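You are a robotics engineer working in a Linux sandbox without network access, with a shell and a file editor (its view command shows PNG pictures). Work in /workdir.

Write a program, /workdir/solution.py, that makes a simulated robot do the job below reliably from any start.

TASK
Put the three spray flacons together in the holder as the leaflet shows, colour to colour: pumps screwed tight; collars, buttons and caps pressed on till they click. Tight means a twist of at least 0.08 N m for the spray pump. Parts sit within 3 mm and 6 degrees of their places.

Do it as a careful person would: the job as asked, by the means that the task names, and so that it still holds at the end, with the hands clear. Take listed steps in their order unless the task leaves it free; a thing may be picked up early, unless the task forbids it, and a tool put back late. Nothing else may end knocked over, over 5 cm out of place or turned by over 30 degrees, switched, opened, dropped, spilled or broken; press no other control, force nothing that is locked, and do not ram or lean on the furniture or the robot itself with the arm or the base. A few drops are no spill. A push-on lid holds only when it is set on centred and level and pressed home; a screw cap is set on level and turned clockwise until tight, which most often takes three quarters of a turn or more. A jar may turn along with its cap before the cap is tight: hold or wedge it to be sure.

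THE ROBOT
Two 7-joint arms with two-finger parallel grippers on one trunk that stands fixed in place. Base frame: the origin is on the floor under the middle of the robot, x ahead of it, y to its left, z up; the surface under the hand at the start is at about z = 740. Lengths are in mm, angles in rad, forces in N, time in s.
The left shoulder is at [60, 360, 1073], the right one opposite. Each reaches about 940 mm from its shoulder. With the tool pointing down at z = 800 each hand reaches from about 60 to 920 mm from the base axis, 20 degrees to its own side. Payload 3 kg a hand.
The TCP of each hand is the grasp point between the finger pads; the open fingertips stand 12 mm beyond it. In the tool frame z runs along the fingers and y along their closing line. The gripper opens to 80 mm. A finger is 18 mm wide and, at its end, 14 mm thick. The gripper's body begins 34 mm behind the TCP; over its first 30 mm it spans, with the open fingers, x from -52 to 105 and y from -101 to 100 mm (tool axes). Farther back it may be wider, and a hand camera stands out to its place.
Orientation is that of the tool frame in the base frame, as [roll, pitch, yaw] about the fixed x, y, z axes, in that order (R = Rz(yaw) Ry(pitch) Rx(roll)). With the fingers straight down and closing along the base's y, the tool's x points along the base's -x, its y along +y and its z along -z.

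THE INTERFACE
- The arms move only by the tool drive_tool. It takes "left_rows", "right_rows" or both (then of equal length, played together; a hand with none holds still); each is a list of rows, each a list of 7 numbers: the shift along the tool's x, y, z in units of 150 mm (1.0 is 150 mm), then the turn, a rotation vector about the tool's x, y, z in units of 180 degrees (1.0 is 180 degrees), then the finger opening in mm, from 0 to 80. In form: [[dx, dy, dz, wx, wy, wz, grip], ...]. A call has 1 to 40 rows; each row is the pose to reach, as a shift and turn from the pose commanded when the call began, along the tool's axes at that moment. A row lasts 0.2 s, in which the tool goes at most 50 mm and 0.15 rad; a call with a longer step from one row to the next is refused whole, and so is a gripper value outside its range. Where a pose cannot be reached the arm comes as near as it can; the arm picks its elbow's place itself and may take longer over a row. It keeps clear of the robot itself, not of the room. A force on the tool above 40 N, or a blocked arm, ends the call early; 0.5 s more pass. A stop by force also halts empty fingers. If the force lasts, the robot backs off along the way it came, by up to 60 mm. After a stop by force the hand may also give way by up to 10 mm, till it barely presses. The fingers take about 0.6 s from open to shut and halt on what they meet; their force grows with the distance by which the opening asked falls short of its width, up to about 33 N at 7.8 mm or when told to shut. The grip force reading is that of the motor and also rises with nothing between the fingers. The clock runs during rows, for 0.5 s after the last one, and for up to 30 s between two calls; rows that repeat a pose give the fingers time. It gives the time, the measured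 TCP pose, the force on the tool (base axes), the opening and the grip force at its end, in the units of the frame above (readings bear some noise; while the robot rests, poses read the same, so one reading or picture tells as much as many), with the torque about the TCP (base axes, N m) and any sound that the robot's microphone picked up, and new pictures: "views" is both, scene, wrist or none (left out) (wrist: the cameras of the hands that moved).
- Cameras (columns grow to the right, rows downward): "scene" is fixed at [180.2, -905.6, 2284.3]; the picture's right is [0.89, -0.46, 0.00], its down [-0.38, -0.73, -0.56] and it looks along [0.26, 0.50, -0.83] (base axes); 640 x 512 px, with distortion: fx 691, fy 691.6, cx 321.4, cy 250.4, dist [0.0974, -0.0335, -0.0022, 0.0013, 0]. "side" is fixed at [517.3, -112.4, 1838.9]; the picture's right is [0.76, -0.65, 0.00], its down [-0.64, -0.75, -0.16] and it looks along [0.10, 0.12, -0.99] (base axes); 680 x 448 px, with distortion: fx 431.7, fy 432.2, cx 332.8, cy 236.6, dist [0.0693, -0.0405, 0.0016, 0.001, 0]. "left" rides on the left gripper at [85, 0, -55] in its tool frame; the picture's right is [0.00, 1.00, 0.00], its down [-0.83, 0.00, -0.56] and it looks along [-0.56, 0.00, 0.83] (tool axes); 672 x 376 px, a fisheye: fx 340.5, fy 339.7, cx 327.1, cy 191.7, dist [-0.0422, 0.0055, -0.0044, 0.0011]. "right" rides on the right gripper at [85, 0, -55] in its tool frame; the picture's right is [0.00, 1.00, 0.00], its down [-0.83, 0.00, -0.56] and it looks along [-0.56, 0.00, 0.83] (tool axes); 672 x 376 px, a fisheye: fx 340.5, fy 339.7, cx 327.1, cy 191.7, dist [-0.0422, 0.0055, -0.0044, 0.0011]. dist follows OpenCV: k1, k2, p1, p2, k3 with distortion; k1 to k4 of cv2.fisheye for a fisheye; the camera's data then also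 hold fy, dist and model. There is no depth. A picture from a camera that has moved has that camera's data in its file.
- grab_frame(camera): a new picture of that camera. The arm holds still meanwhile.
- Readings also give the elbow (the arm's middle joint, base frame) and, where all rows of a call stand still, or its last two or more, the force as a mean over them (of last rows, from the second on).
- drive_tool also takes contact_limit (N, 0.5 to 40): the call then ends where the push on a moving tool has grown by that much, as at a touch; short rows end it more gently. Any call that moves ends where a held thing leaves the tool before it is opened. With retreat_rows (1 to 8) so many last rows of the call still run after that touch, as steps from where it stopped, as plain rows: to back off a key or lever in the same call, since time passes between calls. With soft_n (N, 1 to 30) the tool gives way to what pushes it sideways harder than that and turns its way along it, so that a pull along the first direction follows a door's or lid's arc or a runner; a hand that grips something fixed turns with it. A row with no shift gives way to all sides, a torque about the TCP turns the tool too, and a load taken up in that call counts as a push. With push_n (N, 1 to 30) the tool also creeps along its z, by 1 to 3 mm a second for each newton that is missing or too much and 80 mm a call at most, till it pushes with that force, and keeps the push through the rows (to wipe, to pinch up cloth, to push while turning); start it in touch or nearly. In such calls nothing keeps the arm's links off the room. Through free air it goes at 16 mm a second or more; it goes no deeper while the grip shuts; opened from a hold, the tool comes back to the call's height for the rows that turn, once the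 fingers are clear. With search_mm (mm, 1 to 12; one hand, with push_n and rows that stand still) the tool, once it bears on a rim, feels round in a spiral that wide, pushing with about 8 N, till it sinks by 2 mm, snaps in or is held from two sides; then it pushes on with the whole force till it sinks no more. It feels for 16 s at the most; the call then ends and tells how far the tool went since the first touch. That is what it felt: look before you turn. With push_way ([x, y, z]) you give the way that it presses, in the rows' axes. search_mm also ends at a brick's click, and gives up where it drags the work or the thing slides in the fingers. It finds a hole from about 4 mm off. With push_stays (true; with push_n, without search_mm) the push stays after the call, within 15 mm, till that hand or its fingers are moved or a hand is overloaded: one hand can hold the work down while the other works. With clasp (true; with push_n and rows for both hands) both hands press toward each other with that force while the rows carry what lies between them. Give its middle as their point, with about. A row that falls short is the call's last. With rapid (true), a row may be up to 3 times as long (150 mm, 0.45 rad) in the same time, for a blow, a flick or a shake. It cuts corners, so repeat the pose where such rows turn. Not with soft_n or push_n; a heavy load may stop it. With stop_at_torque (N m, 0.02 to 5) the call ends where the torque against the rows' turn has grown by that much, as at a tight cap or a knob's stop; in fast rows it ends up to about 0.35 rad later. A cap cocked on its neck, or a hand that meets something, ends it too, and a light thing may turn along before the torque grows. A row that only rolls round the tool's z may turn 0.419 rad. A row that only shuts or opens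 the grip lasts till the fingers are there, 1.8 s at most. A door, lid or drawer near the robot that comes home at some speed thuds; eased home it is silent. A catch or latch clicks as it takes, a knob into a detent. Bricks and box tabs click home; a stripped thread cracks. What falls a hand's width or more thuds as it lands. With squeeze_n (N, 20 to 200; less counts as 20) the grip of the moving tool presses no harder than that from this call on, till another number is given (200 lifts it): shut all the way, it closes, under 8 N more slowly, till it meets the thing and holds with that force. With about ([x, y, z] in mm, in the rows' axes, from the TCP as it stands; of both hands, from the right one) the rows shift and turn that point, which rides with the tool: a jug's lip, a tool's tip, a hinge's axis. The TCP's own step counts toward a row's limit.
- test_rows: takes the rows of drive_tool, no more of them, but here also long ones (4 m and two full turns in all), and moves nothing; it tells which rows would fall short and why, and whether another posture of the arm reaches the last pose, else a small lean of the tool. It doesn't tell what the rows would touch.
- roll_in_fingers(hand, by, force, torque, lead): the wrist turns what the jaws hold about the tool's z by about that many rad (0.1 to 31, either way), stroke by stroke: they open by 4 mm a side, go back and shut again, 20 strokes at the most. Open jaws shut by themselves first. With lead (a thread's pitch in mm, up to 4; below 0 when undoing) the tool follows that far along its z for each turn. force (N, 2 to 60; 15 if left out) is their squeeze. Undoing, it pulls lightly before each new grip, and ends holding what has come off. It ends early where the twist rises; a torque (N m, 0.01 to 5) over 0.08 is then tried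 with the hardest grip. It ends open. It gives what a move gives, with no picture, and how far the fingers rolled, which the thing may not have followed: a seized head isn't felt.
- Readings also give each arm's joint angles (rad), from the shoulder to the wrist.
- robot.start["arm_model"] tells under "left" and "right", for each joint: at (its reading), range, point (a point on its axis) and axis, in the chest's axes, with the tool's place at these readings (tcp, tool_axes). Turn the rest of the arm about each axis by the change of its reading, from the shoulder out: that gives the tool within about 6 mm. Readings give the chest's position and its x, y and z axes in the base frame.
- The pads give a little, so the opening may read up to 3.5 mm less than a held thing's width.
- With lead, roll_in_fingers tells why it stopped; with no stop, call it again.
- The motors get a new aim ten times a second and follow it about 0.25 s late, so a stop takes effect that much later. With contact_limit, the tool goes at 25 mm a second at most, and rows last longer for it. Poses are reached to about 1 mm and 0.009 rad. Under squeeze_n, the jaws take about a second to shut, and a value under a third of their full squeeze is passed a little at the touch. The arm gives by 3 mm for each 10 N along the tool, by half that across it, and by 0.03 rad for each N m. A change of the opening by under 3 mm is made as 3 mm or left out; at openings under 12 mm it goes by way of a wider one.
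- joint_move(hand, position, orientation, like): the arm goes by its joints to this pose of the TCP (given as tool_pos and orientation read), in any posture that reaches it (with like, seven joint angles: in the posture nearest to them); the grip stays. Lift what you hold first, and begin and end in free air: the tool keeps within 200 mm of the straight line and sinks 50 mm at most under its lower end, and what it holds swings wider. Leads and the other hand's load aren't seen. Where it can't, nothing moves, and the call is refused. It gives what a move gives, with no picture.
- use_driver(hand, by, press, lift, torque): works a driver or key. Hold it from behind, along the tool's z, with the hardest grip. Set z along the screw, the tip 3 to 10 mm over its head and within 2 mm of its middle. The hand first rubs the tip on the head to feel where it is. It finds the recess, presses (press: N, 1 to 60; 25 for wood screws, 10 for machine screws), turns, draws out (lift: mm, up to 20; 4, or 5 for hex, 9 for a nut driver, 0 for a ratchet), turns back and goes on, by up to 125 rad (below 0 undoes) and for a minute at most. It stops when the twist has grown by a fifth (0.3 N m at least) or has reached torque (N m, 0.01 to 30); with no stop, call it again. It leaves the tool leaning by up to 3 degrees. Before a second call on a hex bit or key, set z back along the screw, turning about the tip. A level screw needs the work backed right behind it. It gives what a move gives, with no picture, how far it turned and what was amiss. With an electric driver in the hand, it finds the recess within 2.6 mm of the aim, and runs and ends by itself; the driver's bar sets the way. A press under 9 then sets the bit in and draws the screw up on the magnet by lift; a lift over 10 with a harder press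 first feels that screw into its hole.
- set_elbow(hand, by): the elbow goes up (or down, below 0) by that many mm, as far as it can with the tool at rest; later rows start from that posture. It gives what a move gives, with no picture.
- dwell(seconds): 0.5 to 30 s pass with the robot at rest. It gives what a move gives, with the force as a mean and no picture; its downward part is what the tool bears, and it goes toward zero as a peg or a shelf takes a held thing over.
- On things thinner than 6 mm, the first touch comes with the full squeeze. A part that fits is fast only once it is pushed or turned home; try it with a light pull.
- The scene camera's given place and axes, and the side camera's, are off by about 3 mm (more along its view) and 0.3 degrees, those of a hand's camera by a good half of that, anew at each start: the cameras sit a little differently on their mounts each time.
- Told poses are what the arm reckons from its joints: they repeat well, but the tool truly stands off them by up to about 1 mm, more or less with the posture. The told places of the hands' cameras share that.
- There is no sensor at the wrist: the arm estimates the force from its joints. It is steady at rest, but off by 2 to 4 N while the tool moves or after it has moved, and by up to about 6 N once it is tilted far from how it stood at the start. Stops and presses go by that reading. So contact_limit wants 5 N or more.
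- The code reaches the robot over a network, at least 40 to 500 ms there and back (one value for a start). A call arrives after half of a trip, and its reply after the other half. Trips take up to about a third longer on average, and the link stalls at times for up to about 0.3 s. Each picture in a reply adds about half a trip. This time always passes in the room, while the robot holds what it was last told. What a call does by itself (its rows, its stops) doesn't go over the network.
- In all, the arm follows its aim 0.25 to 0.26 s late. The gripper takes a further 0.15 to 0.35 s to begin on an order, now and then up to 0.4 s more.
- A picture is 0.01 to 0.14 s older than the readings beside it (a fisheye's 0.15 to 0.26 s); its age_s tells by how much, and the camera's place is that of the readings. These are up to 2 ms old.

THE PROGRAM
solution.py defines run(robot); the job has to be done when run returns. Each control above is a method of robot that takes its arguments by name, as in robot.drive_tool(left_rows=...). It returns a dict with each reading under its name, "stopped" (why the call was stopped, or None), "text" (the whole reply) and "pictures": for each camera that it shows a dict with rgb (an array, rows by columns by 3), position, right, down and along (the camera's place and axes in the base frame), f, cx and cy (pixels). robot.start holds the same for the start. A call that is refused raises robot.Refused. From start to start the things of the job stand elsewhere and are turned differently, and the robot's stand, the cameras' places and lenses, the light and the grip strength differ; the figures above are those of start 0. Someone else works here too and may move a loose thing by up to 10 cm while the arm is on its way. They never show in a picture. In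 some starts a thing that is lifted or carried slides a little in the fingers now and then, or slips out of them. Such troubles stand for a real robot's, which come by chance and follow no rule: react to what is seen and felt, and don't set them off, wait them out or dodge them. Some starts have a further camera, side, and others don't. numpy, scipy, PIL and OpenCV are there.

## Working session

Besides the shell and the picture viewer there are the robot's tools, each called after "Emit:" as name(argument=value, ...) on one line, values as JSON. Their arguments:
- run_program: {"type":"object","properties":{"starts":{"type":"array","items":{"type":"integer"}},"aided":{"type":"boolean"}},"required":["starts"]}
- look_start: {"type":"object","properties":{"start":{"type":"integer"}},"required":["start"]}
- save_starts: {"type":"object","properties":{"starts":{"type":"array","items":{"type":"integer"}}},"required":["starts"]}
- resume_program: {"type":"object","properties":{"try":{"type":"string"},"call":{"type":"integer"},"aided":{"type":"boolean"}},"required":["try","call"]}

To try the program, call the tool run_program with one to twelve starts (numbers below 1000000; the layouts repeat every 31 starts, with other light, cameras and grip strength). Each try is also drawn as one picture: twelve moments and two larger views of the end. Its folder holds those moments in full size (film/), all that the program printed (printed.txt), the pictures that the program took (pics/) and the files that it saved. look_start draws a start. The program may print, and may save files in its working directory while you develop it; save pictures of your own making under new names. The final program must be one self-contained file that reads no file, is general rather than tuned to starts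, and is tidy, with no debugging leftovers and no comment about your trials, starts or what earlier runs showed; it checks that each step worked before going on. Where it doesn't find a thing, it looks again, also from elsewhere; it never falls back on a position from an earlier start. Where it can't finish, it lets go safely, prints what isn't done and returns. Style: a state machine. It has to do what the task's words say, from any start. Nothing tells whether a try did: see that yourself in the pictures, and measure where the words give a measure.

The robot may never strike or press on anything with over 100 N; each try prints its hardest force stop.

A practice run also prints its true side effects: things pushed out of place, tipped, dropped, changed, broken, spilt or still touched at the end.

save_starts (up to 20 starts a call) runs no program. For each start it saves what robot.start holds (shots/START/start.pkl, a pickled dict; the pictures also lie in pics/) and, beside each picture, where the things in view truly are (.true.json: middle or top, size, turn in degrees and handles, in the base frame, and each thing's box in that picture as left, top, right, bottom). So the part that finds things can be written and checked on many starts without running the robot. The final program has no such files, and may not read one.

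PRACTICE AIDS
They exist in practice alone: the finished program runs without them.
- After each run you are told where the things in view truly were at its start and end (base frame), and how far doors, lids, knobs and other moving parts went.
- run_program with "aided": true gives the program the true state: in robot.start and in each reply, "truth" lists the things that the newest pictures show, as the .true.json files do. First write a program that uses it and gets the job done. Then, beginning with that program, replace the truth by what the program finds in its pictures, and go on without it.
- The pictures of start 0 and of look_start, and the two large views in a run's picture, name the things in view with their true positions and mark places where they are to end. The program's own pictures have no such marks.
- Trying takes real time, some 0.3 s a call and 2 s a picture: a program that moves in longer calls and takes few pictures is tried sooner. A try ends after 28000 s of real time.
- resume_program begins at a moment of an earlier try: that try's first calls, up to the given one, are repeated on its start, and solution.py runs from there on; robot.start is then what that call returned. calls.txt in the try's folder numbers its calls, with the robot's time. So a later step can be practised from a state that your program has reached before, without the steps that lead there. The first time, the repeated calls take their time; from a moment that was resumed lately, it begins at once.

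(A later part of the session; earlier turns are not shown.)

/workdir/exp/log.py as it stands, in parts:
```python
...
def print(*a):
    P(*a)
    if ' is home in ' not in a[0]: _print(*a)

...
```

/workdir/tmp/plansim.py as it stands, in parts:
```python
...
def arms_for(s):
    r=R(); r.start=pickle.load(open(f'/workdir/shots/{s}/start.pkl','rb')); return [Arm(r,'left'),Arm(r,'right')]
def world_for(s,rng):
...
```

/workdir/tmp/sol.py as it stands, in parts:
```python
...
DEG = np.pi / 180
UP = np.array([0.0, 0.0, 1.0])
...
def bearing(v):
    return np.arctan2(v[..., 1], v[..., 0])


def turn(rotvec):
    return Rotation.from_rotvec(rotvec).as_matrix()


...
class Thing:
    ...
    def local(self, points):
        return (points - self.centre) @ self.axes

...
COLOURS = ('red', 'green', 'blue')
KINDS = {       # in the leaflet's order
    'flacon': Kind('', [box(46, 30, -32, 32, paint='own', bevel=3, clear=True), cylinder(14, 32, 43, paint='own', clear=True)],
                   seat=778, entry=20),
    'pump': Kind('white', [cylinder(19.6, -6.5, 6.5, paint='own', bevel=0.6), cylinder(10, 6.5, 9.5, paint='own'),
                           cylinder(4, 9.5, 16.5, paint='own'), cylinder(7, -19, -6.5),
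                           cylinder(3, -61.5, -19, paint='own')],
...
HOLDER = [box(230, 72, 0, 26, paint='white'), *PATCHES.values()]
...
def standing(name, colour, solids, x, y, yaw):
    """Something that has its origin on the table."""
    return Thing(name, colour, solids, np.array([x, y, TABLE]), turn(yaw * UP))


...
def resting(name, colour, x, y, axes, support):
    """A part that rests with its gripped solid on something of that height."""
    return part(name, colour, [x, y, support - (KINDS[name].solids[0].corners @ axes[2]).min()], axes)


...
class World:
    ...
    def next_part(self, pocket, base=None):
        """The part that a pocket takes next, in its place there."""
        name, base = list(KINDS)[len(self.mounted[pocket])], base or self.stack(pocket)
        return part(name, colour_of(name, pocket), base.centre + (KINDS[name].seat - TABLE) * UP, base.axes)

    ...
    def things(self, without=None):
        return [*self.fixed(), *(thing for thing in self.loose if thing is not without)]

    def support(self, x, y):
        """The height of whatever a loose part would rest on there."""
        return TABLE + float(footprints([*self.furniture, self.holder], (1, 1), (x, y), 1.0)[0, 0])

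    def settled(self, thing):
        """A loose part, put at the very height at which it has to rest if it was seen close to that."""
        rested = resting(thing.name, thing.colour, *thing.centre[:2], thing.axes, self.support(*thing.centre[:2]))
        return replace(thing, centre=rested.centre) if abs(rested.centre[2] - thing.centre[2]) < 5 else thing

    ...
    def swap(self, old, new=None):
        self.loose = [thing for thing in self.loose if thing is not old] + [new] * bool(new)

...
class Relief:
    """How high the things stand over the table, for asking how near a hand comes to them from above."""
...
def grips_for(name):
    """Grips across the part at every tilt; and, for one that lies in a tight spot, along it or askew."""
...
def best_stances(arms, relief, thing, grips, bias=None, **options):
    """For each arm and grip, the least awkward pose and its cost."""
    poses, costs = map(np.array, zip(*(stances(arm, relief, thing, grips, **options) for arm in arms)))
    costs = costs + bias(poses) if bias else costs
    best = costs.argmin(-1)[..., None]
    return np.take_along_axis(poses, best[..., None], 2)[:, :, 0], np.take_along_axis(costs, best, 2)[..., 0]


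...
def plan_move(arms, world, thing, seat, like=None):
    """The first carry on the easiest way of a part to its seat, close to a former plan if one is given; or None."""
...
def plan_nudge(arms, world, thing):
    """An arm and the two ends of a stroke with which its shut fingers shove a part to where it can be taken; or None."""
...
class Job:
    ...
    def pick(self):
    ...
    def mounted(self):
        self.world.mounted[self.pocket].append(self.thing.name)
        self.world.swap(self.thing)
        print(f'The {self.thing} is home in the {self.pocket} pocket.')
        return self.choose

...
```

```bash
cd /workdir && cat src/55_world.py src/50_survey.py
```

```text
# ---------------------------------------------------------------- what is known of the table

MAP_HEIGHTS = {'flacon': (66, 30), 'pump': (14, 76), 'collar': (13,), 'button': (10,), 'cap': (20,)}
SURELY, PLAINLY, BARELY = 0.72, 0.5, 0.36       # scores from which a thing counts as seen
UPRIGHT = 0.12                      # the evidence that it takes to believe that a part stands on its head


class World:
    """The furniture, the holder with what is mounted in it, and the loose parts."""

    def __init__(self):
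        self.furniture, self.table, self.holder = [], None, None
        self.mounted = {pocket: [] for pocket in COLOURS}
        self.loose = []

    def pocket(self, pocket):
        """The point on the table under its middle."""
        return self.holder.placed(np.r_[POCKETS[pocket], 0])

    def stack(self, pocket):
        """What is mounted in one pocket, as one thing with its origin on the table."""
        solids = [replace(solid, middle=solid.middle + (KINDS[name].seat - TABLE) * UP,
                          paint=solid.paint and colour_of(name, pocket))
                  for name in self.mounted[pocket] for solid in KINDS[name].solids if solid.middle[2] >= 0]
        return Thing('stack', pocket, solids, self.pocket(pocket), self.holder.axes)

    def next_part(self, pocket, base=None):
        """The part that a pocket takes next, in its place there."""
        name, base = list(KINDS)[len(self.mounted[pocket])], base or self.stack(pocket)
        return part(name, colour_of(name, pocket), base.centre + (KINDS[name].seat - TABLE) * UP, base.axes)

    def due(self, without):
        """The pockets that take a part at the earliest step of the leaflet that is not done."""
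        counts = {pocket: len(self.mounted[pocket]) for pocket in COLOURS if pocket not in without}
        return [pocket for pocket, count in counts.items() if count == min(counts.values()) < len(KINDS)]

    def fixed(self):
        return [*self.furniture, self.holder, *map(self.stack, COLOURS)] if self.holder else self.furniture

    def things(self, without=None):
        return [*self.fixed(), *(thing for thing in self.loose if thing is not without)]

    def support(self, x, y):
        """The height of whatever a loose part would rest on there."""
        return TABLE + float(footprints([*self.furniture, self.holder], (1, 1), (x, y), 1.0)[0, 0])

    def settled(self, thing):
        """A loose part, put at the very height at which it has to rest if it was seen close to that."""
        rested = resting(thing.name, thing.colour, *thing.centre[:2], thing.axes, self.support(*thing.centre[:2]))
        return replace(thing, centre=rested.centre) if abs(rested.centre[2] - thing.centre[2]) < 5 else thing

    def missing(self):
        """The parts, as (name, colour), that are neither mounted nor known to lie anywhere."""
        due = [(name, colour_of(name, pocket)) for name in KINDS for pocket in COLOURS if name not in self.mounted[pocket]]
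        for thing in self.loose:
            due.remove((thing.name, thing.colour))
        return due

    def swap(self, old, new=None):
        self.loose = [thing for thing in self.loose if thing is not old] + [new] * bool(new)

    def fit_holder(self, holder, views, play=5.0):
        """The holder, placed by its own outline and by the flacons in it."""
        flacons = [replace(solid, middle=solid.middle + np.r_[POCKETS[pocket], 0])
                   for pocket in COLOURS if self.mounted[pocket] for solid in self.stack(pocket).solids[:1]]
        whole = fitted(replace(holder, solids=HOLDER + flacons), views, [play, play, 1, 0, 0, play / 100], self.loose)
        return replace(whole, solids=HOLDER)

    def find_holder(self, overhead):
        layers = [(overhead.map(pocket, TABLE + 68), [box(46, 30, 0, 1, at=POCKETS[pocket])]) if self.mounted[pocket]
                  else (overhead.map(pocket, TABLE + 26), [PATCHES[pocket]]) for pocket in COLOURS]
        matches = best_matches([(image * self.table, solids) for image, solids in layers], np.arange(0, 360, 5) * DEG, 2)
        guesses = [standing('holder', '', HOLDER, x, y, yaw) for x, y, yaw, _ in matches] + [self.holder] * bool(self.holder)
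        guesses = [self.fit_holder(guess, nearest(overhead.views, guess.centre)) for guess in guesses]
        best = max(guesses, key=lambda guess: guess.score)
        if best.score < BARELY:
            raise Trouble('the holder is not to be seen')
        self.holder = best

    def fit_part(self, guess, views, known=None, play=4.0, reaches=(6, 3, 2)):
        """The part fitted to the views, and turned end for end if they say so."""
        others = self.things(known)
        thing = fitted(guess, views, [play, play, play, 0.06, 0.06, 0.25], others, reaches)
        if not KINDS[thing.name].mouth:
            other = thing if thing.axis[2] > 0.7 else fitted(end_for_end(thing), views, [1, 1, 1, 0.15, 0.15, 0.06], others)
            return max(thing, other, key=lambda thing: thing.score)
        before = known.certainty * np.round(known.axis @ thing.axis) if known else 0.0
        evidence = (before or UPRIGHT * np.round(thing.axis[2])) + mouth_evidence(thing, views, others)
        return replace(end_for_end(thing) if evidence < 0 else thing, certainty=abs(evidence))

    def find_part(self, name, colour, x, y, views, known=None):
        """The part, in whichever attitude best explains what the views show near a place."""
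        support = self.support(x, y)
        views, others = nearest(views, np.array([x, y, support + 10])), self.things(known)
        guesses = [roughly_placed([resting(name, colour, x, y, axes, support) for axes in turns], views[:3], others)
                   for turns in attitudes(name, 16)]
        return max((self.fit_part(guess, views, known, reaches=(8, 4, 2, 2)) for guess in guesses), key=lambda thing: thing.score)

    def find_again(self, known, views, *guesses):
        """A known part, measured anew where it was and where it may have gone; None if it is not there."""
        best = max((self.fit_part(guess, views, known, reaches=(10, 6, 3, 2, 2)) for guess in (known, *guesses)),
                   key=lambda thing: thing.score)
        if best.score < 0.6 or known.name == 'button':
            other = self.find_part(known.name, known.colour, *known.centre[:2], views, known)
            best = max(best, other, key=lambda thing: thing.score)
        return squared(best) if best.score > BARELY else None

    def likely_places(self, name, colour):
        """Such a part in the rack or on a stack, where the maps would not show it."""
        places = [self.next_part(pocket) for pocket in COLOURS if len(self.mounted[pocket]) < len(KINDS)]
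        places = [replace(place, centre=place.centre + KINDS[name].perch * UP) for place in places
                  if (place.name, place.colour) == (name, colour)]
        rack = self.furniture[-1]
        holes = [rack.placed(np.array([x, 0, RACK[0].size[2]])) for x in RACK_HOLES if name == 'pump']
        return places + [resting(name, colour, x, y, np.eye(3), z) for x, y, z in holes]

    def candidates(self, name, colour, overhead):
        for place in self.likely_places(name, colour):
            yield self.fit_part(place, nearest(overhead.views, place.centre), play=3.0)
        alike = [thing for thing in self.things() if thing.colour == colour or thing.name == 'holder']
        size = min(KINDS[name].solids[0].size[:2])
        for height in MAP_HEIGHTS[name]:
            for x, y, _ in peaks(blobs(overhead.map(colour, TABLE + height, alike), size) * self.table, 5, max(size, 15)):
                thing = self.find_part(name, colour, x, y, overhead.views)
                beneath = TABLE + footprints(self.things(), (1, 1), thing.centre[:2], 1.0)[0, 0]
                if self.table[cell(thing.centre)] and beneath < thing.centre[2]:
                    yield thing

    def find_missing(self, overhead):
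        for sought in sorted(dict.fromkeys(self.missing()), key=lambda sought: -KINDS[sought[0]].solids[0].size[0]):
            def take(thing):
                apart = all(np.linalg.norm(thing.centre - other.centre) > 10 for other in self.loose)
                if apart and sought in self.missing():
                    self.loose.append(squared(thing))

            doubtful = []
            for thing in self.candidates(*sought, overhead):
                if thing.score > (PLAINLY if thing.name == 'pump' else SURELY):
                    take(thing)
                elif thing.score > BARELY:
                    doubtful.append(thing)
                if sought not in self.missing():
                    break
            for thing in sorted(doubtful, key=lambda thing: -thing.score):
                take(thing)

    def update(self, views):
        """Bring everything up to date from views of the whole table."""
        overhead = Overhead(views)
        if not self.furniture:
            self.furniture, self.table = find_furniture(overhead)
        self.find_holder(overhead)
        again = [self.fit_part(thing, nearest(views, thing.centre), thing, 2.0) for thing in self.loose]
        self.loose = [squared(thing) for thing in again if thing.score > PLAINLY]
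        self.find_missing(overhead)
# ---------------------------------------------------------------- finding things

CELL = 2.5
MAP_X, MAP_Y = np.arange(380, 1120, CELL), np.arange(-760, 760, CELL)


class Overhead:
    """Maps of the table from above, each the mean over several views of one colour at one height."""

    def __init__(self, views):
        self.views, self.pixels = views, {}

    def map(self, colour, height, hidden=(), blank=None):
        if height not in self.pixels:
            points = grid(MAP_X, MAP_Y, [height]).reshape(len(MAP_X), len(MAP_Y), 3)
            self.pixels[height] = [(np.float32(pixels), view.frames(pixels))
                                   for view in self.views for pixels in [view.pixels(points)]]
        total, count = 0, 0
        for view, (pixels, framed) in zip(self.views, self.pixels[height]):
            seen = framed * sample(view.unhidden(hidden), pixels)
            total, count = total + seen * sample(view.field(colour), pixels), count + seen
        mean = total / (count + 1e-6)
        return np.float32(np.where(count > 1.5, mean, np.median(mean[count > 1.5]) if blank is None else blank))


def footprints(things, shape, corner, cell, margin=0.0):
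    """A map of how high the things reach over the table, each widened by the margin."""
    heights = np.zeros(shape, np.float32)
    blocks = [thing.placed(solid.corners) for thing, solid in solids_of(things)]
    for block in sorted(blocks, key=lambda block: block[:, 2].max()):
        hull = cv2.convexHull(np.int32((block[:, :2] - corner)[:, ::-1] / cell * 16))
        top = float(block[:, 2].max() - TABLE)
        cv2.fillConvexPoly(heights, hull, top, shift=4)
        if margin:
            cv2.polylines(heights, [hull], True, top, int(round(2 * margin / cell)), shift=4)
    return heights


def covered(things, margin=0.0):
    return footprints(things, (len(MAP_X), len(MAP_Y)), (MAP_X[0], MAP_Y[0]), CELL, margin) > 0


def cell(point):
    return np.abs(MAP_X - point[0]).argmin(), np.abs(MAP_Y - point[1]).argmin()


def peaks(image, count, apart):
    """The highest points of a map, some way apart, as (x, y, value)."""
    image, found = image.copy(), []
    for _ in range(count):
        i, j = np.unravel_index(image.argmax(), image.shape)
        found.append((MAP_X[i], MAP_Y[j], image[i, j]))
        cv2.circle(image, (int(j), int(i)), int(apart / CELL), float(image.min()), -1)
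    return found


def best_matches(layers, yaws, count=1):
    """The best places for a pattern, as (x, y, yaw, value).

    A layer is a map and some solids: the map should be high under them and low round them.
    """
    totals = np.zeros((len(yaws), len(MAP_X), len(MAP_Y)), np.float32)
    for total, yaw in zip(totals, yaws):
        for image, solids in layers:
            pattern = standing('', '', solids, 0, 0, yaw)
            half = int(np.abs(pattern.corners()[:, :2]).max() / CELL) + 8
            inside, near = (footprints([pattern], (2 * half + 1,) * 2, -half * CELL, CELL, margin) > 0 for margin in (0, 15))
            near &= ~inside
            total += cv2.filter2D(image, -1, inside / inside.sum() - near / near.sum()) / len(layers)
    return [(x, y, yaws[totals[:, MAP_X == x, MAP_Y == y].argmax()], value) for x, y, value in peaks(totals.max(0), count, 200)]


def nearest(views, point, count=4):
    """The views that show a point best."""
    ranges = [np.linalg.norm(view.origin - point) + 1e3 * ~view.shows(point[None], margin=12)[0] for view in views]
    return [views[k] for k in np.argsort(ranges)[:count]]


def find_furniture(overhead):
    """What stays put (the leaflet, the trays and, last, the rack), and a map of where parts may lie."""
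    grey = overhead.map('grey', TABLE + 6, blank=0.5)
    green = cv2.morphologyEx(np.uint8(grey < 0.3), cv2.MORPH_OPEN, np.ones((5, 5), np.uint8))
    patches = cv2.findContours(green, cv2.RETR_EXTERNAL, cv2.CHAIN_APPROX_SIMPLE)[0]
    if not patches:
        raise Trouble('the table is not to be seen')
    largest = max(map(cv2.contourArea, patches))
    rim = cv2.convexHull(np.vstack([patch for patch in patches if cv2.contourArea(patch) >= largest / 3]))
    table = cv2.fillConvexPoly(np.zeros_like(green), rim, 1) > 0

    front = cv2.filter2D(grey * table, -1, np.r_[-np.ones(8), 0, np.ones(8)][:, None] / 8)
    (x, y, yaw, value), = best_matches([(np.maximum(front, 0), [box(10, 424, 0, 1)])], np.arange(-40, 41, 2) * DEG)
    if value < 0.3:
        raise Trouble('the leaflet is not to be seen')
    leaflet = standing('leaflet', '', LEAFLET, x, y, yaw)
    table = (cv2.erode(np.uint8(table), np.ones((13, 13), np.uint8), borderValue=0) > 0) & ~covered([leaflet])

    trays = []
    for x, y, yaw, value in best_matches([(grey * table, TRAY)], np.arange(-90, 90, 5) * DEG, 2):
        if value > 0.4:
            tray = standing('tray', 'grey', [box(280, 260, 0, 9, paint='own')], x, y, yaw)
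            trays.append(replace(fitted(tray, overhead.views, [5, 5, 0, 0, 0, 0.05]), solids=TRAY))
    heads = blobs(overhead.map('white', TABLE + 75), 20) * covered(trays)
    holes = [box(10, 10, 0, 1, at=(x, 0)) for x in RACK_HOLES]
    (x, y, yaw, value), = best_matches([(heads, holes)], np.arange(0, 180, 2) * DEG)
    if value < 0.15:
        raise Trouble('the rack of pumps is not to be seen')
    return [leaflet, *trays, standing('rack', '', RACK, x, y, yaw)], table


def blobs(image, size):
    return cv2.GaussianBlur(image, (0, 0), size / 4 / CELL) - cv2.GaussianBlur(image, (0, 0), size / CELL)
```

```bash
cd /workdir && cat tmp/plansim.py; echo -----; cat src/30_things.py; echo ----; cat src/20_arm.py; ls runs/035_start63; nproc
```

```text
import sys,pickle,json,glob,time
sys.path.insert(0,'/workdir/tmp')
from sol import *
np.set_printoptions(precision=0,suppress=True,linewidth=200)
class R: pass
def arms_for(s):
    r=R(); r.start=pickle.load(open(f'/workdir/shots/{s}/start.pkl','rb')); return [Arm(r,'left'),Arm(r,'right')]
def world_for(s,rng):
    th={}
    for f in glob.glob(f'/workdir/shots/{s}/pics/*.true.json'):
        for t in json.load(open(f))['things']: th[(t['name'],tuple(t['centre']))]=t
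    w=World(); T=list(th.values()); P=np.array([t['centre'] for t in T if 'pump' in t['name']]); yaw=[t['yaw'] for t in T if 'pump' in t['name']][0]*DEG
    c=P.mean(0); a=wrap(yaw+np.pi/2,np.pi); tc=c-75*heading(a)
    on=np.array([t['centre'] for t in T if t['name'].split()[-1] in('cap','collar','button') and t['foot_top_z'][0]>744]); off=np.array([t['centre'] for t in T if t['name'].split()[-1] in('cap','collar','button') and t['foot_top_z'][0]<744]).reshape(-1,3)
    G=grid(np.arange(660,800,3),np.arange(-420,-120,3),[0]); dd=lambda X:(np.abs(X[None,:,:2]-G[:,None,:2])-[140,130]).max(-1)
    m=np.minimum((-dd(on)).min(1,initial=99),dd(off).min(1,initial=99)); g=G[(np.minimum(m,16)-np.hypot(G[:,0]-tc[0]+20,G[:,1]-tc[1]+600)/100).argmax()]
    w.furniture=[standing('leaflet','',LEAFLET,tc[0]+210,tc[1]-330,0.1),standing('tray','',TRAY,*tc[:2],a),standing('tray','',TRAY,*g[:2],0.),standing('rack','',RACK,*c[:2],yaw)]
    w.table=(MAP_X[:,None]>tc[0]-215)&(np.abs(MAP_Y-tc[1]+300)<630)&~covered(w.furniture[:1])
    for t in T:
        n=t['name'].split()[-1]; c=np.array(t['centre'],float); ax=turn(t['yaw']*DEG*UP)
        if n=='holder': w.holder=standing('holder','',HOLDER,*c[:2],t['yaw']*DEG); continue
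        if t['tilt']: ax=turn(rng.uniform(0,7)*UP)@turn([0,np.pi/2,0])
        w.loose.append(resting(n,t['name'].split()[0] if n!='pump' else 'white',c[0],c[1],ax,806 if n=='pump' else w.support(*c[:2]) if w.holder else 746 if t['foot_top_z'][0]>744 else 740))
    return w
def at(arm,p):
    arm.place,arm.axes=p[:3].copy(),tool_axes(p); arm.joints=np.zeros(7); arm.joints[6]=arm.side*arm.posture(p)[3]
def sim(w,arms,verbose=True):
    out=[]
    for name in KINDS:
        for pocket in sorted(COLOURS,key=lambda p:-w.pocket(p)[0]):
            seat=w.next_part(pocket); parts=sorted([t for t in w.loose if (t.name,t.colour)==(seat.name,seat.colour)],key=lambda t:(t.axis[2]<.9,t.centre[0])); thing=parts[0]
            if abs(thing.axis[2])<.7: plan_inspection(arms,w,thing,-1)
            for k in range(5):
                t0=time.time(); m=plan_move(arms,w,thing,seat)
                if not m: out.append(f'!!{name}'); print('FAIL',name,pocket,thing.centre,thing.axis*10); w.swap(thing); break
                f=lambda p:'%s %4d %3d'%(p[:3],np.degrees(wrap(p[3])),np.degrees(p[4]))
                if verbose: print('%-13s %-5s %s -> %s w%.0f cost %.1f %s %.1fs'%(thing,m.arm.name,f(m.pick),f(m.place),m.width,m.cost,'' if m.goal is m.seat else 'BENCH' if m.seat else 'ASIDE',time.time()-t0))
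                w.swap(thing); rel=Relief(w.things()); ax=tool_axes(m.pick); load=((thing.corners()-m.pick[:3])@ax)[::4]; m.arm.width=m.width
                at(m.arm,rel.raised(m.arm,m.pick,load,10))
                try: rel.route(m.arm,rel.raised(m.arm,m.place,load),load)
                except Trouble as e: print('ROUTE',name,e)
                out.append('%s%s%.0f'%(name[:2] if k==0 else '>',m.arm.name[0].upper(),m.cost))
                if m.goal is m.seat: break
                thing=m.goal; w.swap(None,thing)
            if name=='pump':
                a,st,ang=plan_stroke(arms,Relief(w.things()),seat); out.append('(%s%d,%d)'%(a.name[0],np.degrees(ang),np.degrees(st[4])))
            w.mounted[pocket].append(name)
    return out
if __name__=='__main__':
    if sys.argv[1]=='w':
        for k in sys.argv[2:]: sim(pickle.load(open(f'/workdir/tmp/w{k}.pkl','rb')),arms_for([6,9,25,3][int(k)]))
    else:
        for s in map(int,sys.argv[1:]):
            t=time.time(); print(s,*sim(world_for(s,np.random.default_rng(s)),arms_for(s),len(sys.argv)==2),'%.0fs'%(time.time()-t),flush=True)
-----
# ---------------------------------------------------------------- things

@dataclass(eq=False)
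class Solid:
    """A box or an upright cylinder in a thing's own frame."""
    size: tuple
    middle: tuple = (0, 0, 0)
    round: bool = False
    paint: str = ''                 # what its outline is told by: a colour, 'own' or '' for none
    bevel: float = 0.0
    clear: bool = False

    def __post_init__(self):
        self.half, self.middle = np.array(self.size) / 2, np.array(self.middle, float)
        if self.round:
            radius, height = self.half[0], self.half[2]
            cuts = [(self.bevel, 0), (0, self.bevel)] if self.bevel else [(0, 0)]
            corners = [ring(radius - a, end * (height - b)) for a, b in cuts for end in (-1, 1)]
        else:
            bulges = self.bevel * unit(grid(*[(0, 1)] * 3)[1:]) if self.bevel else [0]
            corners = [grid(*[(-h, h) for h in self.half - self.bevel + bulge]) for bulge in bulges]
        self.corners = np.vstack(corners) + self.middle


def box(x, y, low, high, at=(0, 0), **options):
    return Solid((x, y, high - low), (*at, (low + high) / 2), **options)


def cylinder(width, low, high, **options):
    return box(width, width, low, high, round=True, **options)


@dataclass(eq=False)
class Thing:
    name: str
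    colour: str
    solids: list
    centre: np.ndarray
    axes: np.ndarray
    score: float = 0.0              # how well the last pictures bore its outline out, from 0 to 1
    certainty: float = 0.0          # the evidence that its open end is where its axes say

    def __str__(self):
        return f'{self.colour} {self.name}'

    @property
    def axis(self):
        return self.axes[:, 2]

    def placed(self, points):
        return self.centre + points @ self.axes.T

    def local(self, points):
        return (points - self.centre) @ self.axes

    def corners(self):
        return self.placed(np.vstack([solid.corners for solid in self.solids]))


def solids_of(things):
    return [(thing, solid) for thing in things for solid in thing.solids]


@dataclass
class Kind:
    """A kind of part. Its z is up as it is mounted; its origin is the middle of the first solid, the one gripped."""
    colour: str                     # '' if it has the colour of its pocket
    solids: list
    seat: float                     # the height of that middle when the part is home
    entry: float                    # how far above that it meets the rim that it has to pass
    perch: float = 0.0              # how far above that it rests until it is pressed or screwed home
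    mouth: float = 0.0              # how wide the opening at its lower end is
    push: float = 0.0               # the force with which it is pressed
    creep: float = 0.0              # how far the fingers may slide down it meanwhile


COLOURS = ('red', 'green', 'blue')
KINDS = {       # in the leaflet's order
    'flacon': Kind('', [box(46, 30, -32, 32, paint='own', bevel=3, clear=True), cylinder(14, 32, 43, paint='own', clear=True)],
                   seat=778, entry=20),
    'pump': Kind('white', [cylinder(19.6, -6.5, 6.5, paint='own', bevel=0.6), cylinder(10, 6.5, 9.5, paint='own'),
                           cylinder(4, 9.5, 16.5, paint='own'), cylinder(7, -19, -6.5),
                           cylinder(3, -61.5, -19, paint='own')],
                 seat=818, entry=9.5, perch=5.5),
    'collar': Kind('gold', [cylinder(23.8, -8, 8, paint='own', bevel=0.5)],
                   seat=818, entry=14, perch=3, mouth=20, push=28, creep=2.5),
    'button': Kind('black', [cylinder(12.6, -6.75, 6.75, paint='own', bevel=0.5)],
                   seat=836, entry=5, perch=2, mouth=5, push=13),
    'cap': Kind('', [cylinder(30.2, -19, 19, paint='own', bevel=0.8)],
                seat=829, entry=16, perch=3, mouth=25, push=24, creep=1.5),
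}
PUMP_WIDTH, PITCH = KINDS['pump'].solids[0].size[0], 3.0

POCKETS = {colour: (x, 5.0) for colour, x in zip(COLOURS, (-75.0, 0.0, 75.0))}
PATCHES = {colour: box(40, 15, 26, 26, at=(x, -23.5), paint=colour) for colour, (x, _) in POCKETS.items()}
HOLDER = [box(230, 72, 0, 26, paint='white'), *PATCHES.values()]
TRAY = [box(280, 260, 0, 6), *(box(280, 4.5, 0, 9.5, at=(0, y)) for y in (-128, 128)),
        *(box(4.5, 260, 0, 9.5, at=(x, 0)) for x in (-138, 138))]
RACK, RACK_HOLES = [box(190, 32, 0, 66)], (-70.0, 0.0, 70.0)
LEAFLET = [box(290 - 2 * x, 430, 0, (x + 10) / np.tan(25 * DEG), at=(145, 0)) for x in range(0, 136, 10)]

OPEN_PADS = [box(14.6, 10.8, -6.4, 10.4, at=(0, side * 44.85), paint='own') for side in (-1, 1)]
FINGER_FLANKS = grid(np.arange(-5, 6), (-56, -55, -54, 54, 55, 56), [-13])
PALM = box(64, 204, -100, -34)
HAND_BODY = [PALM, box(24, 100, -100, -38, at=(-42, 0)), box(74, 44, -85, -46, at=(67, 0)),
             box(164, 164, -140, -105), box(110, 110, -250, -140)]


def fingers(opening):
    """Their solids in the tool's frame."""
    return [box(width, thickness, low, high, at=(0, side * (opening / 2 + out + thickness / 2)))
            for width, thickness, out, low, high in ((18, 15, -0.5, -7, 12), (20, 18, 7, -16, -5), (22, 16, 12, -34, -14))
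            for side in (-1, 1)]


def colour_of(name, pocket):
    return KINDS[name].colour or pocket


def part(name, colour, centre, axes):
    return Thing(name, colour, KINDS[name].solids, np.array(centre, float), axes)


def standing(name, colour, solids, x, y, yaw):
    """Something that has its origin on the table."""
    return Thing(name, colour, solids, np.array([x, y, TABLE]), turn(yaw * UP))


def attitudes(name, step):
    """The ways in which a part may stand (first) and lie, each as its axes at yaws that many degrees apart."""
    side = turn([0, (99 if name == 'pump' else 90) * DEG, 0])
    yaws = turn(np.arange(0, 360, step)[:, None] * DEG * UP)
    if name == 'flacon':
        return [yaws, yaws @ side, yaws @ side @ turn(90 * DEG * UP)]
    return [yaws[:1], yaws @ side]


def resting(name, colour, x, y, axes, support):
    """A part that rests with its gripped solid on something of that height."""
    return part(name, colour, [x, y, support - (KINDS[name].solids[0].corners @ axes[2]).min()], axes)


def end_for_end(thing):
    return replace(thing, axes=thing.axes * [1, -1, -1])


def squared(thing):
    """The part without the slight lean that a fit leaves; a round one with its y level."""
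    if abs(thing.axis[2]) > np.cos(9 * DEG):
        axes = turn(bearing(thing.axes[:, 0]) * UP)
        return replace(thing, axes=axes * [1, np.sign(thing.axis[2]), np.sign(thing.axis[2])])
    if thing.solids[0].round:
        level = unit(np.cross(UP, thing.axis))
        return replace(thing, axes=np.c_[np.cross(level, thing.axis), level, thing.axis])
    return thing
----
# ---------------------------------------------------------------- arms

UPPER_ARM, FOREARM, FOREARM_BEND = 326.6, 392.8, 12.1 * DEG
WRIST_OFFSET, TOOL_LENGTH = 88.0, 207.0
MAX_STRETCH, EASY_STRETCH = 718.0, 706.0    # shoulder to wrist
ROLL_MIDDLE, ROLL_PLAY = 45 * DEG, 156 * DEG
GIVE_UP, GIVE_OUT = 0.75, 0.11      # mm by which an outstretched arm yields to each newton from below
CAMERA = np.array([85.0, 0.0, -55.0])
OPEN = 80.0
TOUCH = 7.0                         # the force at which a feeling move ends
PARK, PARK_JOINTS = np.array([400.0, 490.0, 1060.0]), [-0.36, -0.45, 0.0, 2.55, 0.0, 1.05, -0.36]


class Arm:
    """One arm: what it can reach, and its moves."""

    def __init__(self, robot, name):
        self.robot, self.name = robot, name
        self.side = 1 if name == 'left' else -1
        self.shoulder = np.add(robot.start['chest position'], robot.start['arm_model'][name]['point'][1])
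        self.opening, self.parked, self.eye = OPEN, False, None
        self.clicks = 0             # catches heard to take, less those heard to let go
        self.read(robot.start)

    def read(self, reply):
        name = self.name
        self.place = np.array(reply[name + '_tool_pos'], float)
        self.axes = Rotation.from_euler('xyz', reply[name + '_orientation']).as_matrix()
        self.force = np.array(reply[name + '_wrist_force'], float)
        self.width = reply[name + '_grip_width']
        self.joints = np.array(reply[name + '_joint angles'], float)
        self.clicks += str(reply.get('heard')).count('snap') - str(reply.get('heard')).count('pop')
        self.stopped = reply['stopped']
        self.lag = np.zeros(3)      # how far the commanded place is taken to lie from the measured one

    @property
    def pose(self):
        return tool_pose(self.place, self.axes)

    def posture(self, poses):
        """The wrist's place, its bend and sway, and the hand's roll, with the elbow up."""
        axes = tool_axes(poses)
        along = axes[..., 2]
        flange = poses[..., :3] - TOOL_LENGTH * along - self.shoulder
        lead = heading(bearing(flange))
        for _ in range(4):
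            wrist = flange - WRIST_OFFSET * lead
            span, out = np.linalg.norm(wrist, axis=-1), heading(bearing(wrist))
            inner = np.arccos(np.minimum((FOREARM ** 2 + span ** 2 - UPPER_ARM ** 2) / (2 * FOREARM * span), 1))
            pitch = (np.arcsin(wrist[..., 2] / span) - inner - FOREARM_BEND)[..., None]
            forearm = out * np.cos(pitch) + UP * np.sin(pitch)
            lead = unit(forearm - dot(forearm, along)[..., None] * along)
        sway = np.arctan2(dot(along, np.cross(UP, out)), dot(along, out * np.sin(pitch) - UP * np.cos(pitch)))
        roll = np.arctan2(-dot(lead, axes[..., 1]), -dot(lead, axes[..., 0]))
        middle = -self.side * ROLL_MIDDLE
        return wrist + self.shoulder, np.arccos(dot(forearm, along)), sway, wrap(roll - middle) + middle

    def strain(self, poses, leeway=0.0):
        """How awkward the poses are: near 0 if easy, infinite if out of reach. In passing, the wrist has some leeway."""
        wrist, bend, sway, roll = self.posture(poses)
        span = np.linalg.norm(wrist - self.shoulder, axis=-1)
        roll = np.abs(roll + self.side * ROLL_MIDDLE)
        strain = (np.maximum(span - 675, 0) / 25) ** 2 + (np.maximum(0.6 - bend, 0) / 0.3) ** 2 \
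            + (sway / (70 * DEG)) ** 2 + (np.maximum(roll - 70 * DEG, 0) / (90 * DEG)) ** 2
        fine = (span < MAX_STRETCH) & (bend > 0.22 - leeway) & (np.abs(sway) < 75 * DEG + leeway) & (roll < ROLL_PLAY + leeway)
        return np.where(fine, strain, np.inf)

    def drawn_in(self, poses, span=EASY_STRETCH):
        """The poses, moved toward the shoulder as far as is needed to reach them."""
        for _ in range(3):
            wrist = self.posture(poses)[0] - self.shoulder
            excess = np.maximum(np.linalg.norm(wrist, axis=-1, keepdims=True) - span, 0)
            poses = shifted(poses, -excess * heading(bearing(wrist)))
        return poses

    def unwound(self, goal):
        """The goal with the yaw that the last joint can turn to from where it is."""
        now = self.pose
        swing = wrap(bearing(goal[:3] - self.shoulder) - bearing(now[:3] - self.shoulder))
        expected = now[3] + swing + self.posture(goal)[3] - self.side * self.joints[6]
        return np.r_[goal[:3], expected + wrap(goal[3] - expected), goal[4]]

    def drive(self, rows, **options):
        self.parked = False
        self.read(self.robot.drive_tool(**{self.name + '_rows': rows}, **options))

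    def rows(self, poses):
        shifts = (poses[:, :3] - self.place - self.lag) @ self.axes / 150
        turns = Rotation.from_matrix(self.axes.T @ tool_axes(poses)).as_rotvec() / np.pi
        return np.c_[shifts, turns, np.full(len(poses), self.opening)].tolist()

    def follow(self, waypoints, step=42.0, **options):
        """Go through the waypoints, gently at both ends. True if nothing stopped the hand."""
        path = densely(np.vstack([self.pose, waypoints]))
        moves = np.diff(path, axis=0)
        effort = np.r_[0, np.cumsum(np.maximum(np.linalg.norm(moves[:, :3], axis=1) / step,
                                               np.linalg.norm(moves[:, 3:], axis=1) / 0.13) + 1e-9)]
        easing = [0.3, 0.7] if effort[-1] > 0.4 else []
        strides = np.array(easing + [1.0] * max(int(np.ceil(effort[-1])) - 1, 1) + easing[::-1])
        marks = np.cumsum(strides) / strides.sum() * effort[-1]
        poses = np.stack([np.interp(marks, effort, column) for column in path.T], -1)
        for stretch in np.array_split(poses, int(np.ceil(len(poses) / 22))):
            self.drive(self.rows(np.vstack([stretch, stretch[-1]])), **options)
            if self.stopped:
                return False
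            if self.miss(stretch[-1])[0] < 3:
                self.lag = (stretch[-1, :3] - self.place) / 2
        return True

    def miss(self, goal):
        return np.linalg.norm(goal[:3] - self.place), np.abs(wrap(goal[3:] - self.pose[3:])).max()

    def move(self, goal, step=42.0, **options):
        """A straight move. True if nothing stopped the hand."""
        yaw = self.pose[3]
        return self.follow([np.r_[goal[:3], yaw + wrap(goal[3] - yaw), goal[4]]], step, **options)

    def feel(self, goal, step=5.0):
        """A slow move that ends at a touch. True if it met nothing."""
        return self.move(goal, step, contact_limit=TOUCH)

    def grip(self, opening, **options):
        if abs(opening - self.width) > 1 or opening != self.opening:
            self.opening, lag = float(opening), self.lag
            self.drive([[0.0] * 6 + [self.opening]], **options)
            self.lag = lag

    def spin(self, angle, opening, step=0.39, **options):
        """Turn about the vertical through the TCP, then open or shut the fingers. True if nothing stopped the hand."""
        tilt = self.pose[4] if abs(self.pose[4]) > 2 * DEG else 0.0
        rotvec = -angle / np.pi * np.array([np.sin(tilt), 0, np.cos(tilt)])
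        steps = int(np.ceil(abs(angle) / (min(step, 0.14) if tilt else step)))
        rows = [[0.0] * 3 + (rotvec * min(k / steps, 1)).tolist() + [self.opening] for k in range(1, steps + 2)]
        self.opening = float(opening)
        self.drive(rows + [rows[-1][:6] + [self.opening]], **options)
        return not self.stopped

    def push(self, force, rows=10, **options):
        """Bear straight down with that force. That leaves the commanded place well below the measured one."""
        self.drive([[0.0] * 6 + [self.opening]] * rows, push_n=force, push_way=(-UP @ self.axes).tolist(), **options)
        self.lag = -max(self.force[2], 0) * (GIVE_UP * UP + GIVE_OUT * heading(bearing(self.place - self.shoulder)))

    def bear(self, floor):
        """Sink under a light push until the hand bears on something, or is below that height."""
        height = np.inf
        while floor < self.place[2] < height - 2.5:
            height = self.place[2]
            self.push(TOUCH, rows=3)

    def rise(self, height):
        """Straight up, drawing in where the arm is too short for that."""
        if self.place[2] < height - 3:
            self.follow(self.drawn_in(between(self.pose, shifted(self.pose, (height - self.place[2]) * UP))[1:], MAX_STRETCH))

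    def park(self):
        """Fold away high on the arm's own side, in a known posture."""
        if not self.parked:
            self.rise(PARK[2] - 60)
            self.read(self.robot.joint_move(hand=self.name, position=(PARK * [1, self.side, 1]).tolist(),
                                            orientation=[np.pi, 0.0, np.pi], like=PARK_JOINTS))
            self.parked = not self.stopped

    def shot(self, load=()):
        picture = self.robot.grab_frame(camera=self.name)['pictures'][self.name]
        return Shot(picture, self.place, self.axes, self.width, load)
calls.txt
film
film.png
pics
printed.txt
solution.py
2
```

```bash
cd /workdir/tmp && cat > c63.py <<'EOF'
from jobsim import *
rng=np.random.default_rng(1); w=world_for(1,rng); arms=arms_for(1)
print('holder',w.holder.centre,np.degrees(bearing(w.holder.axes[:,0])), 'furn',[(f.name,f.centre) for f in w.furniture])
w.holder=standing('holder','',HOLDER,703,140,-136*DEG)
for n in KINDS:
    if n=='button': break
    for p in COLOURS: w.mounted[p].append(n)
    w.loose=[t for t in w.loose if t.name!=n]
w.mounted['red'].append('button'); w.mounted['green'].append('button')
w.loose=[t for t in w.loose if t.name!='button']
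for yaw in (-130,50,-100,-160,-40,140):
    ax=turn(yaw*DEG*UP)@turn([0,np.pi/2,0])
    b=replace(resting('button','black',808,151,ax,w.support(808,151)),certainty=1); w.swap(None,b)
    t=time.time()
    m=plan_move(arms,w,b,w.next_part('blue')); n=plan_nudge(arms,w,b)
    grips=grips_for('button'); rel=Relief(w.things(b))
    pc=best_stances(arms,rel,w.settled(b),grips)[1]
    print(yaw,w.holder.local(b.centre),'picks',np.isfinite(pc).sum(1),'move',m and (m.arm.name,m.pick[:3],np.degrees(m.pick[3:]),m.cost,m.goal is m.seat),'nudge',n and (n[0].name,n[1],n[2]),'%.1f'%(time.time()-t))
    w.swap(b)
EOF
python c63.py
```

```text
holder [701. 140. 740.] -135.0 furn [('leaflet', array([923., 150., 740.])), ('tray', array([713., 480., 740.])), ('tray', array([ 711., -198.,  740.])), ('rack', array([788., 472., 740.]))]
-130 [-83.  65.   6.] picks [0 0] move None nudge None 7.3
50 [-83.  65.   6.] picks [0 0] move None nudge None 7.4
-100 [-83.  65.   6.] picks [0 0] move None nudge None 7.2
-160 [-83.  65.   6.] picks [0 0] move None nudge None 7.0
-40 [-83.  65.   6.] picks [0 0] move None nudge None 7.2
140 [-83.  65.   6.] picks [0 0] move None nudge None 4.4
```

View /workdir/runs/035_start63/film.png

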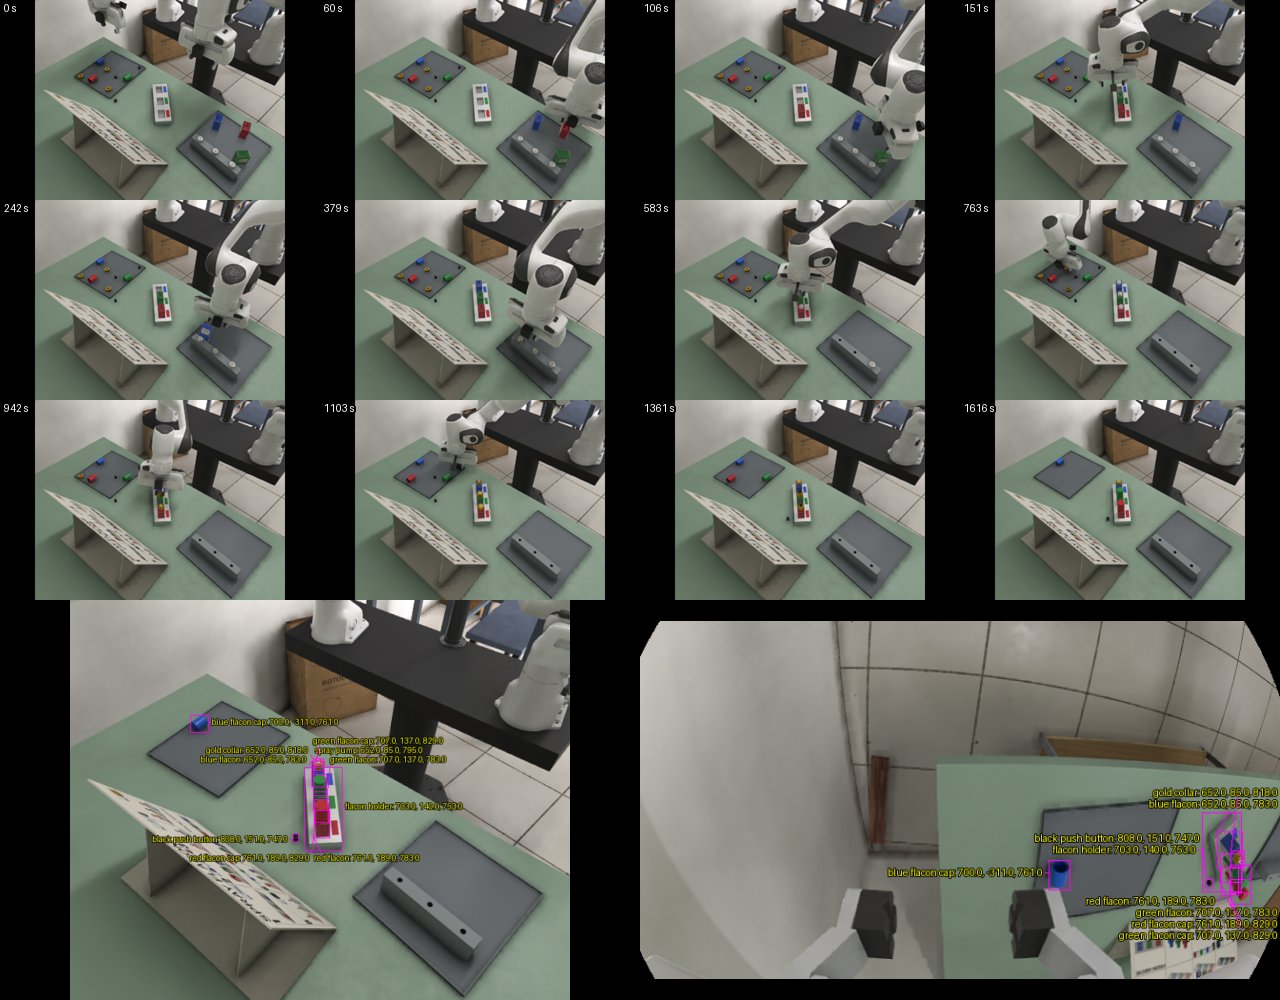

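```bash
cd /workdir && for d in runs/*; do n=$(grep -c "left the tool" $d/printed.txt 2>/dev/null); m=$(grep -c "not between the fingers" $d/printed.txt 2>/dev/null); if [ "${n:-0}" -gt 0 ] || [ "${m:-0}" -gt 0 ]; then echo "$d slips=$n empty=$m :: $(grep -E 'All three|Not done' $d/printed.txt | tail -1 | cut -c1-90)"; fi; done; ls runs | wc -l; ls runs | sed 's/.*start//' | sort -nu | wc -l
```

```text
runs/020_start14 slips=1 empty=1 :: Not done: collar (blue pocket), button (red pocket), button (blue pocket), cap (red pocket
runs/020_start21 slips=1 empty=1 :: Not done: flacon (green pocket), pump (green pocket), collar (green pocket), collar (blue 
runs/020_start28 slips=0 empty=1 :: Not done: button (green pocket), button (blue pocket), cap (green pocket), cap (blue pocke
runs/020_start3 slips=0 empty=1 :: All three flacons are put together.
runs/022_start5 slips=1 empty=0 :: Not done: flacon (blue pocket), pump (red pocket), pump (green pocket), pump (blue pocket)
runs/023_start10 slips=1 empty=0 :: Not done: flacon (red pocket), flacon (green pocket), pump (red pocket), pump (green pocke
runs/023_start15 slips=1 empty=0 :: Not done: flacon (green pocket), pump (green pocket), collar (green pocket), button (green
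runs/023_start16 slips=1 empty=0 :: All three flacons are put together.
runs/023_start17 slips=1 empty=0 :: All three flacons are put together.
runs/023_start18 slips=0 empty=1 :: Not done: flacon (red pocket), pump (red pocket), collar (red pocket), button (red pocket)
runs/023_start5 slips=1 empty=0 :: Not done: collar (blue pocket), button (blue pocket), cap (blue pocket).
runs/024_start10 slips=1 empty=0 :: All three flacons are put together.
runs/024_start15 slips=0 empty=1 :: All three flacons are put together.
runs/024_start18 slips=1 empty=0 :: All three flacons are put together.
runs/024_start24 slips=1 empty=1 :: All three flacons are put together.
runs/027_start34 slips=0 empty=1 :: All three flacons are put together.
runs/027_start39 slips=0 empty=1 :: All three flacons are put together.
runs/027_start40 slips=0 empty=1 :: All three flacons are put together.
runs/027_start44 slips=0 empty=1 :: All three flacons are put together.
runs/027_start45 slips=3 empty=0 :: All three flacons are put together.
runs/031_start49 slips=0 empty=1 :: All three flacons are put together.
runs/031_start51 slips=1 empty=1 :: Not done: collar (red pocket), button (red pocket), cap (red pocket).
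runs/032_start53 slips=0 empty=1 :: All three flacons are put together.
runs/035_start61 slips=0 empty=1 :: All three flacons are put together.
runs/035_start63 slips=3 empty=0 :: Not done: button (blue pocket), cap (blue pocket).
runs/035_start64 slips=0 empty=1 :: All three flacons are put together.
107
67
```

```bash
cd /workdir/tmp && cat > holders.py <<'EOF'
from jobsim import *
for s in range(31):
    w=world_for(s,np.random.default_rng(s)); print(s,w.holder.centre[:2],round(np.degrees(bearing(w.holder.axes[:,0]))),end=' | ')
EOF
python holders.py; echo; sed -n 1,70p ../src/10_geometry.py; cat ../src/00_head.py
```

```text
0 [764.  19.] -26 | 1 [701. 140.] -135 | 2 [764.  50.] 113 | 3 [775.  11.] 94 | 4 [772. -24.] -96 | 5 [741. 145.] -135 | 6 [712. -11.] 142 | 7 [734. -50.] -78 | 8 [698.  64.] 40 | 9 [668. 145.] 123 | 10 [763.  46.] 52 | 11 [713. 106.] -9 | 12 [714. -54.] -113 | 13 [714.  20.] -47 | 14 [753. -44.] -178 | 15 [760.  33.] -161 | 16 [745.  55.] 11 | 17 [736. -26.] 169 | 18 [682.  10.] 39 | 19 [690. 217.] -168 | 20 [702.  37.] 72 | 21 [777.  51.] 38 | 22 [806.  79.] 146 | 23 [756.  55.] -21 | 24 [716. 136.] 43 | 25 [686.  37.] 130 | 26 [722. -39.] -152 | 27 [794.  34.] 95 | 28 [752. 127.] 142 | 29 [740.  42.] -82 | 30 [759.  76.] 19 | 
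# ---------------------------------------------------------------- geometry

def unit(v):
    return v / (np.linalg.norm(v, axis=-1, keepdims=True) + 1e-12)


def dot(a, b):
    return np.sum(a * b, axis=-1)


def wrap(angle, period=2 * np.pi):
    return (angle + period / 2) % period - period / 2


def heading(yaw):
    return np.stack([np.cos(yaw), np.sin(yaw), np.zeros_like(yaw, dtype=float)], -1)


def bearing(v):
    return np.arctan2(v[..., 1], v[..., 0])


def turn(rotvec):
    return Rotation.from_rotvec(rotvec).as_matrix()


def tool_axes(pose):
    """The tool's x, y and z as columns, for one pose or an array of them."""
    ahead, tilt = heading(pose[..., 3]), pose[..., 4:5]
    return np.stack([-ahead * np.cos(tilt) - UP * np.sin(tilt),
                     np.cross(UP, ahead),
                     ahead * np.sin(tilt) - UP * np.cos(tilt)], -1)


def tool_pose(place, axes):
    """The pose that comes nearest to a tool frame, for one frame or an array of them."""
    yaw = bearing(axes[..., 1]) - np.pi / 2
    tilt = np.arctan2(dot(axes[..., 2], heading(yaw)), -axes[..., 2, 2])
    return np.concatenate([place, np.stack([yaw, tilt], -1)], -1)


def shifted(pose, shift):
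    return pose + shift @ np.eye(3, 5)


def between(a, b, step=10.0, angle=4 * DEG):
    """Poses from a to b, both included."""
    n = max(np.linalg.norm(b[:3] - a[:3]) / step, np.abs(b[3:] - a[3:]).max() / angle, 1)
    return np.linspace(a, b, int(np.ceil(n)) + 1)


def densely(waypoints):
    return np.vstack([waypoints[:1]] + [between(a, b)[1:] for a, b in zip(waypoints, waypoints[1:])])


def grid(xs, ys, zs):
    return np.stack(np.meshgrid(xs, ys, zs, indexing='ij'), -1).reshape(-1, 3).astype(float)


def ring(radius, z, count=32):
    return radius * heading(np.arange(count) * 2 * np.pi / count) + z * UP
"""Put three spray flacons together in their holder, in the leaflet's order.

Lengths are in mm and angles in rad. A tool pose is (x, y, z, yaw, tilt): the
jaws always close along a level line, yaw is the way the hand camera looks, and
a positive tilt lowers the camera's side of the hand.
"""
from collections import Counter
from dataclasses import dataclass, replace
from functools import cache
from itertools import combinations, product

import cv2
import numpy as np
from scipy.spatial.transform import Rotation

DEG = np.pi / 180
UP = np.array([0.0, 0.0, 1.0])
TABLE = 740.0


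class Trouble(Exception):
    """A step did not go as planned; the job looks again and goes on from there."""
```

```bash
cd /workdir && for d in 020_start14 020_start21 023_start5 023_start15 031_start51; do echo "== $d"; grep -v "is home" runs/$d/printed.txt | cut -c1-150 | uniq -c | head -12; done; grep -n -B1 -A1 "left the tool" runs/035_start63/calls.txt | cut -c1-260 | head -30
```

```text
== 020_start14
      1 TROUBLE aim 286: the right hand was stopped (stopped in row 4 (right hand): the held thing left the tool; the commanded pose is now the measured one).
      1 TROUBLE recover 286: the gold collar is not between the fingers.
      1 TROUBLE aim 350: the red flacon does not look as it should.
      1 TROUBLE aim 391: the red flacon does not look as it should.
      1 TROUBLE aim 432: the red flacon does not look as it should.
      1 TROUBLE aim 494: the red flacon does not look as it should.
      1 TROUBLE aim 535: the red flacon does not look as it should.
      1 TROUBLE aim 575: the red flacon does not look as it should.
      1 Not done: collar (blue pocket), button (red pocket), button (blue pocket), cap (red pocket), cap (green pocket), cap (blue pocket).
== 020_start21
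      1 TROUBLE approach 75: the green flacon is not where it was.
      1 TROUBLE aim 507: the left hand was stopped (stopped in row 6 (left hand): the held thing left the tool; the commanded pose is now the measured one).
      1 TROUBLE recover 507: the gold collar is not between the fingers.
      1 Not done: flacon (green pocket), pump (green pocket), collar (green pocket), collar (blue pocket), button (green pocket), button (blue pocket), cap (g
== 023_start5
      1 TROUBLE aim 268: the left hand was stopped (stopped in row 10 (left hand): the held thing left the tool; the commanded pose is now the measured one).
      1 TROUBLE choose 338: no collar that is due is to be seen where a hand can take it.
      1 TROUBLE choose 379: no collar that is due is to be seen where a hand can take it.
      1 TROUBLE choose 417: no collar that is due is to be seen where a hand can take it.
      1 Not done: collar (blue pocket), button (blue pocket), cap (blue pocket).
== 023_start15
      1 TROUBLE aim 58: the left hand was stopped (stopped in row 8 (left hand): the held thing left the tool; the commanded pose is now the measured one).
      1 TROUBLE choose 123: no flacon that is due is to be seen where a hand can take it.
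      1 TROUBLE approach 164: the green flacon is not where it was.
      1 TROUBLE approach 202: the green flacon is not where it was.
      1 TROUBLE approach 235: the green flacon is not where it was.
      1 Not done: flacon (green pocket), pump (green pocket), collar (green pocket), button (green pocket), cap (green pocket).
== 031_start51
      1 Trouble: the gold collar is not between the fingers.
      1 Trouble: the right hand was stopped (stopped in row 10 (right hand): the held thing left the tool; the commanded pose is now the measured one).
      3 Trouble: no collar that is due is to be seen where a hand can take it.
      1 Not done: collar (red pocket), button (red pocket), cap (red pocket).
```

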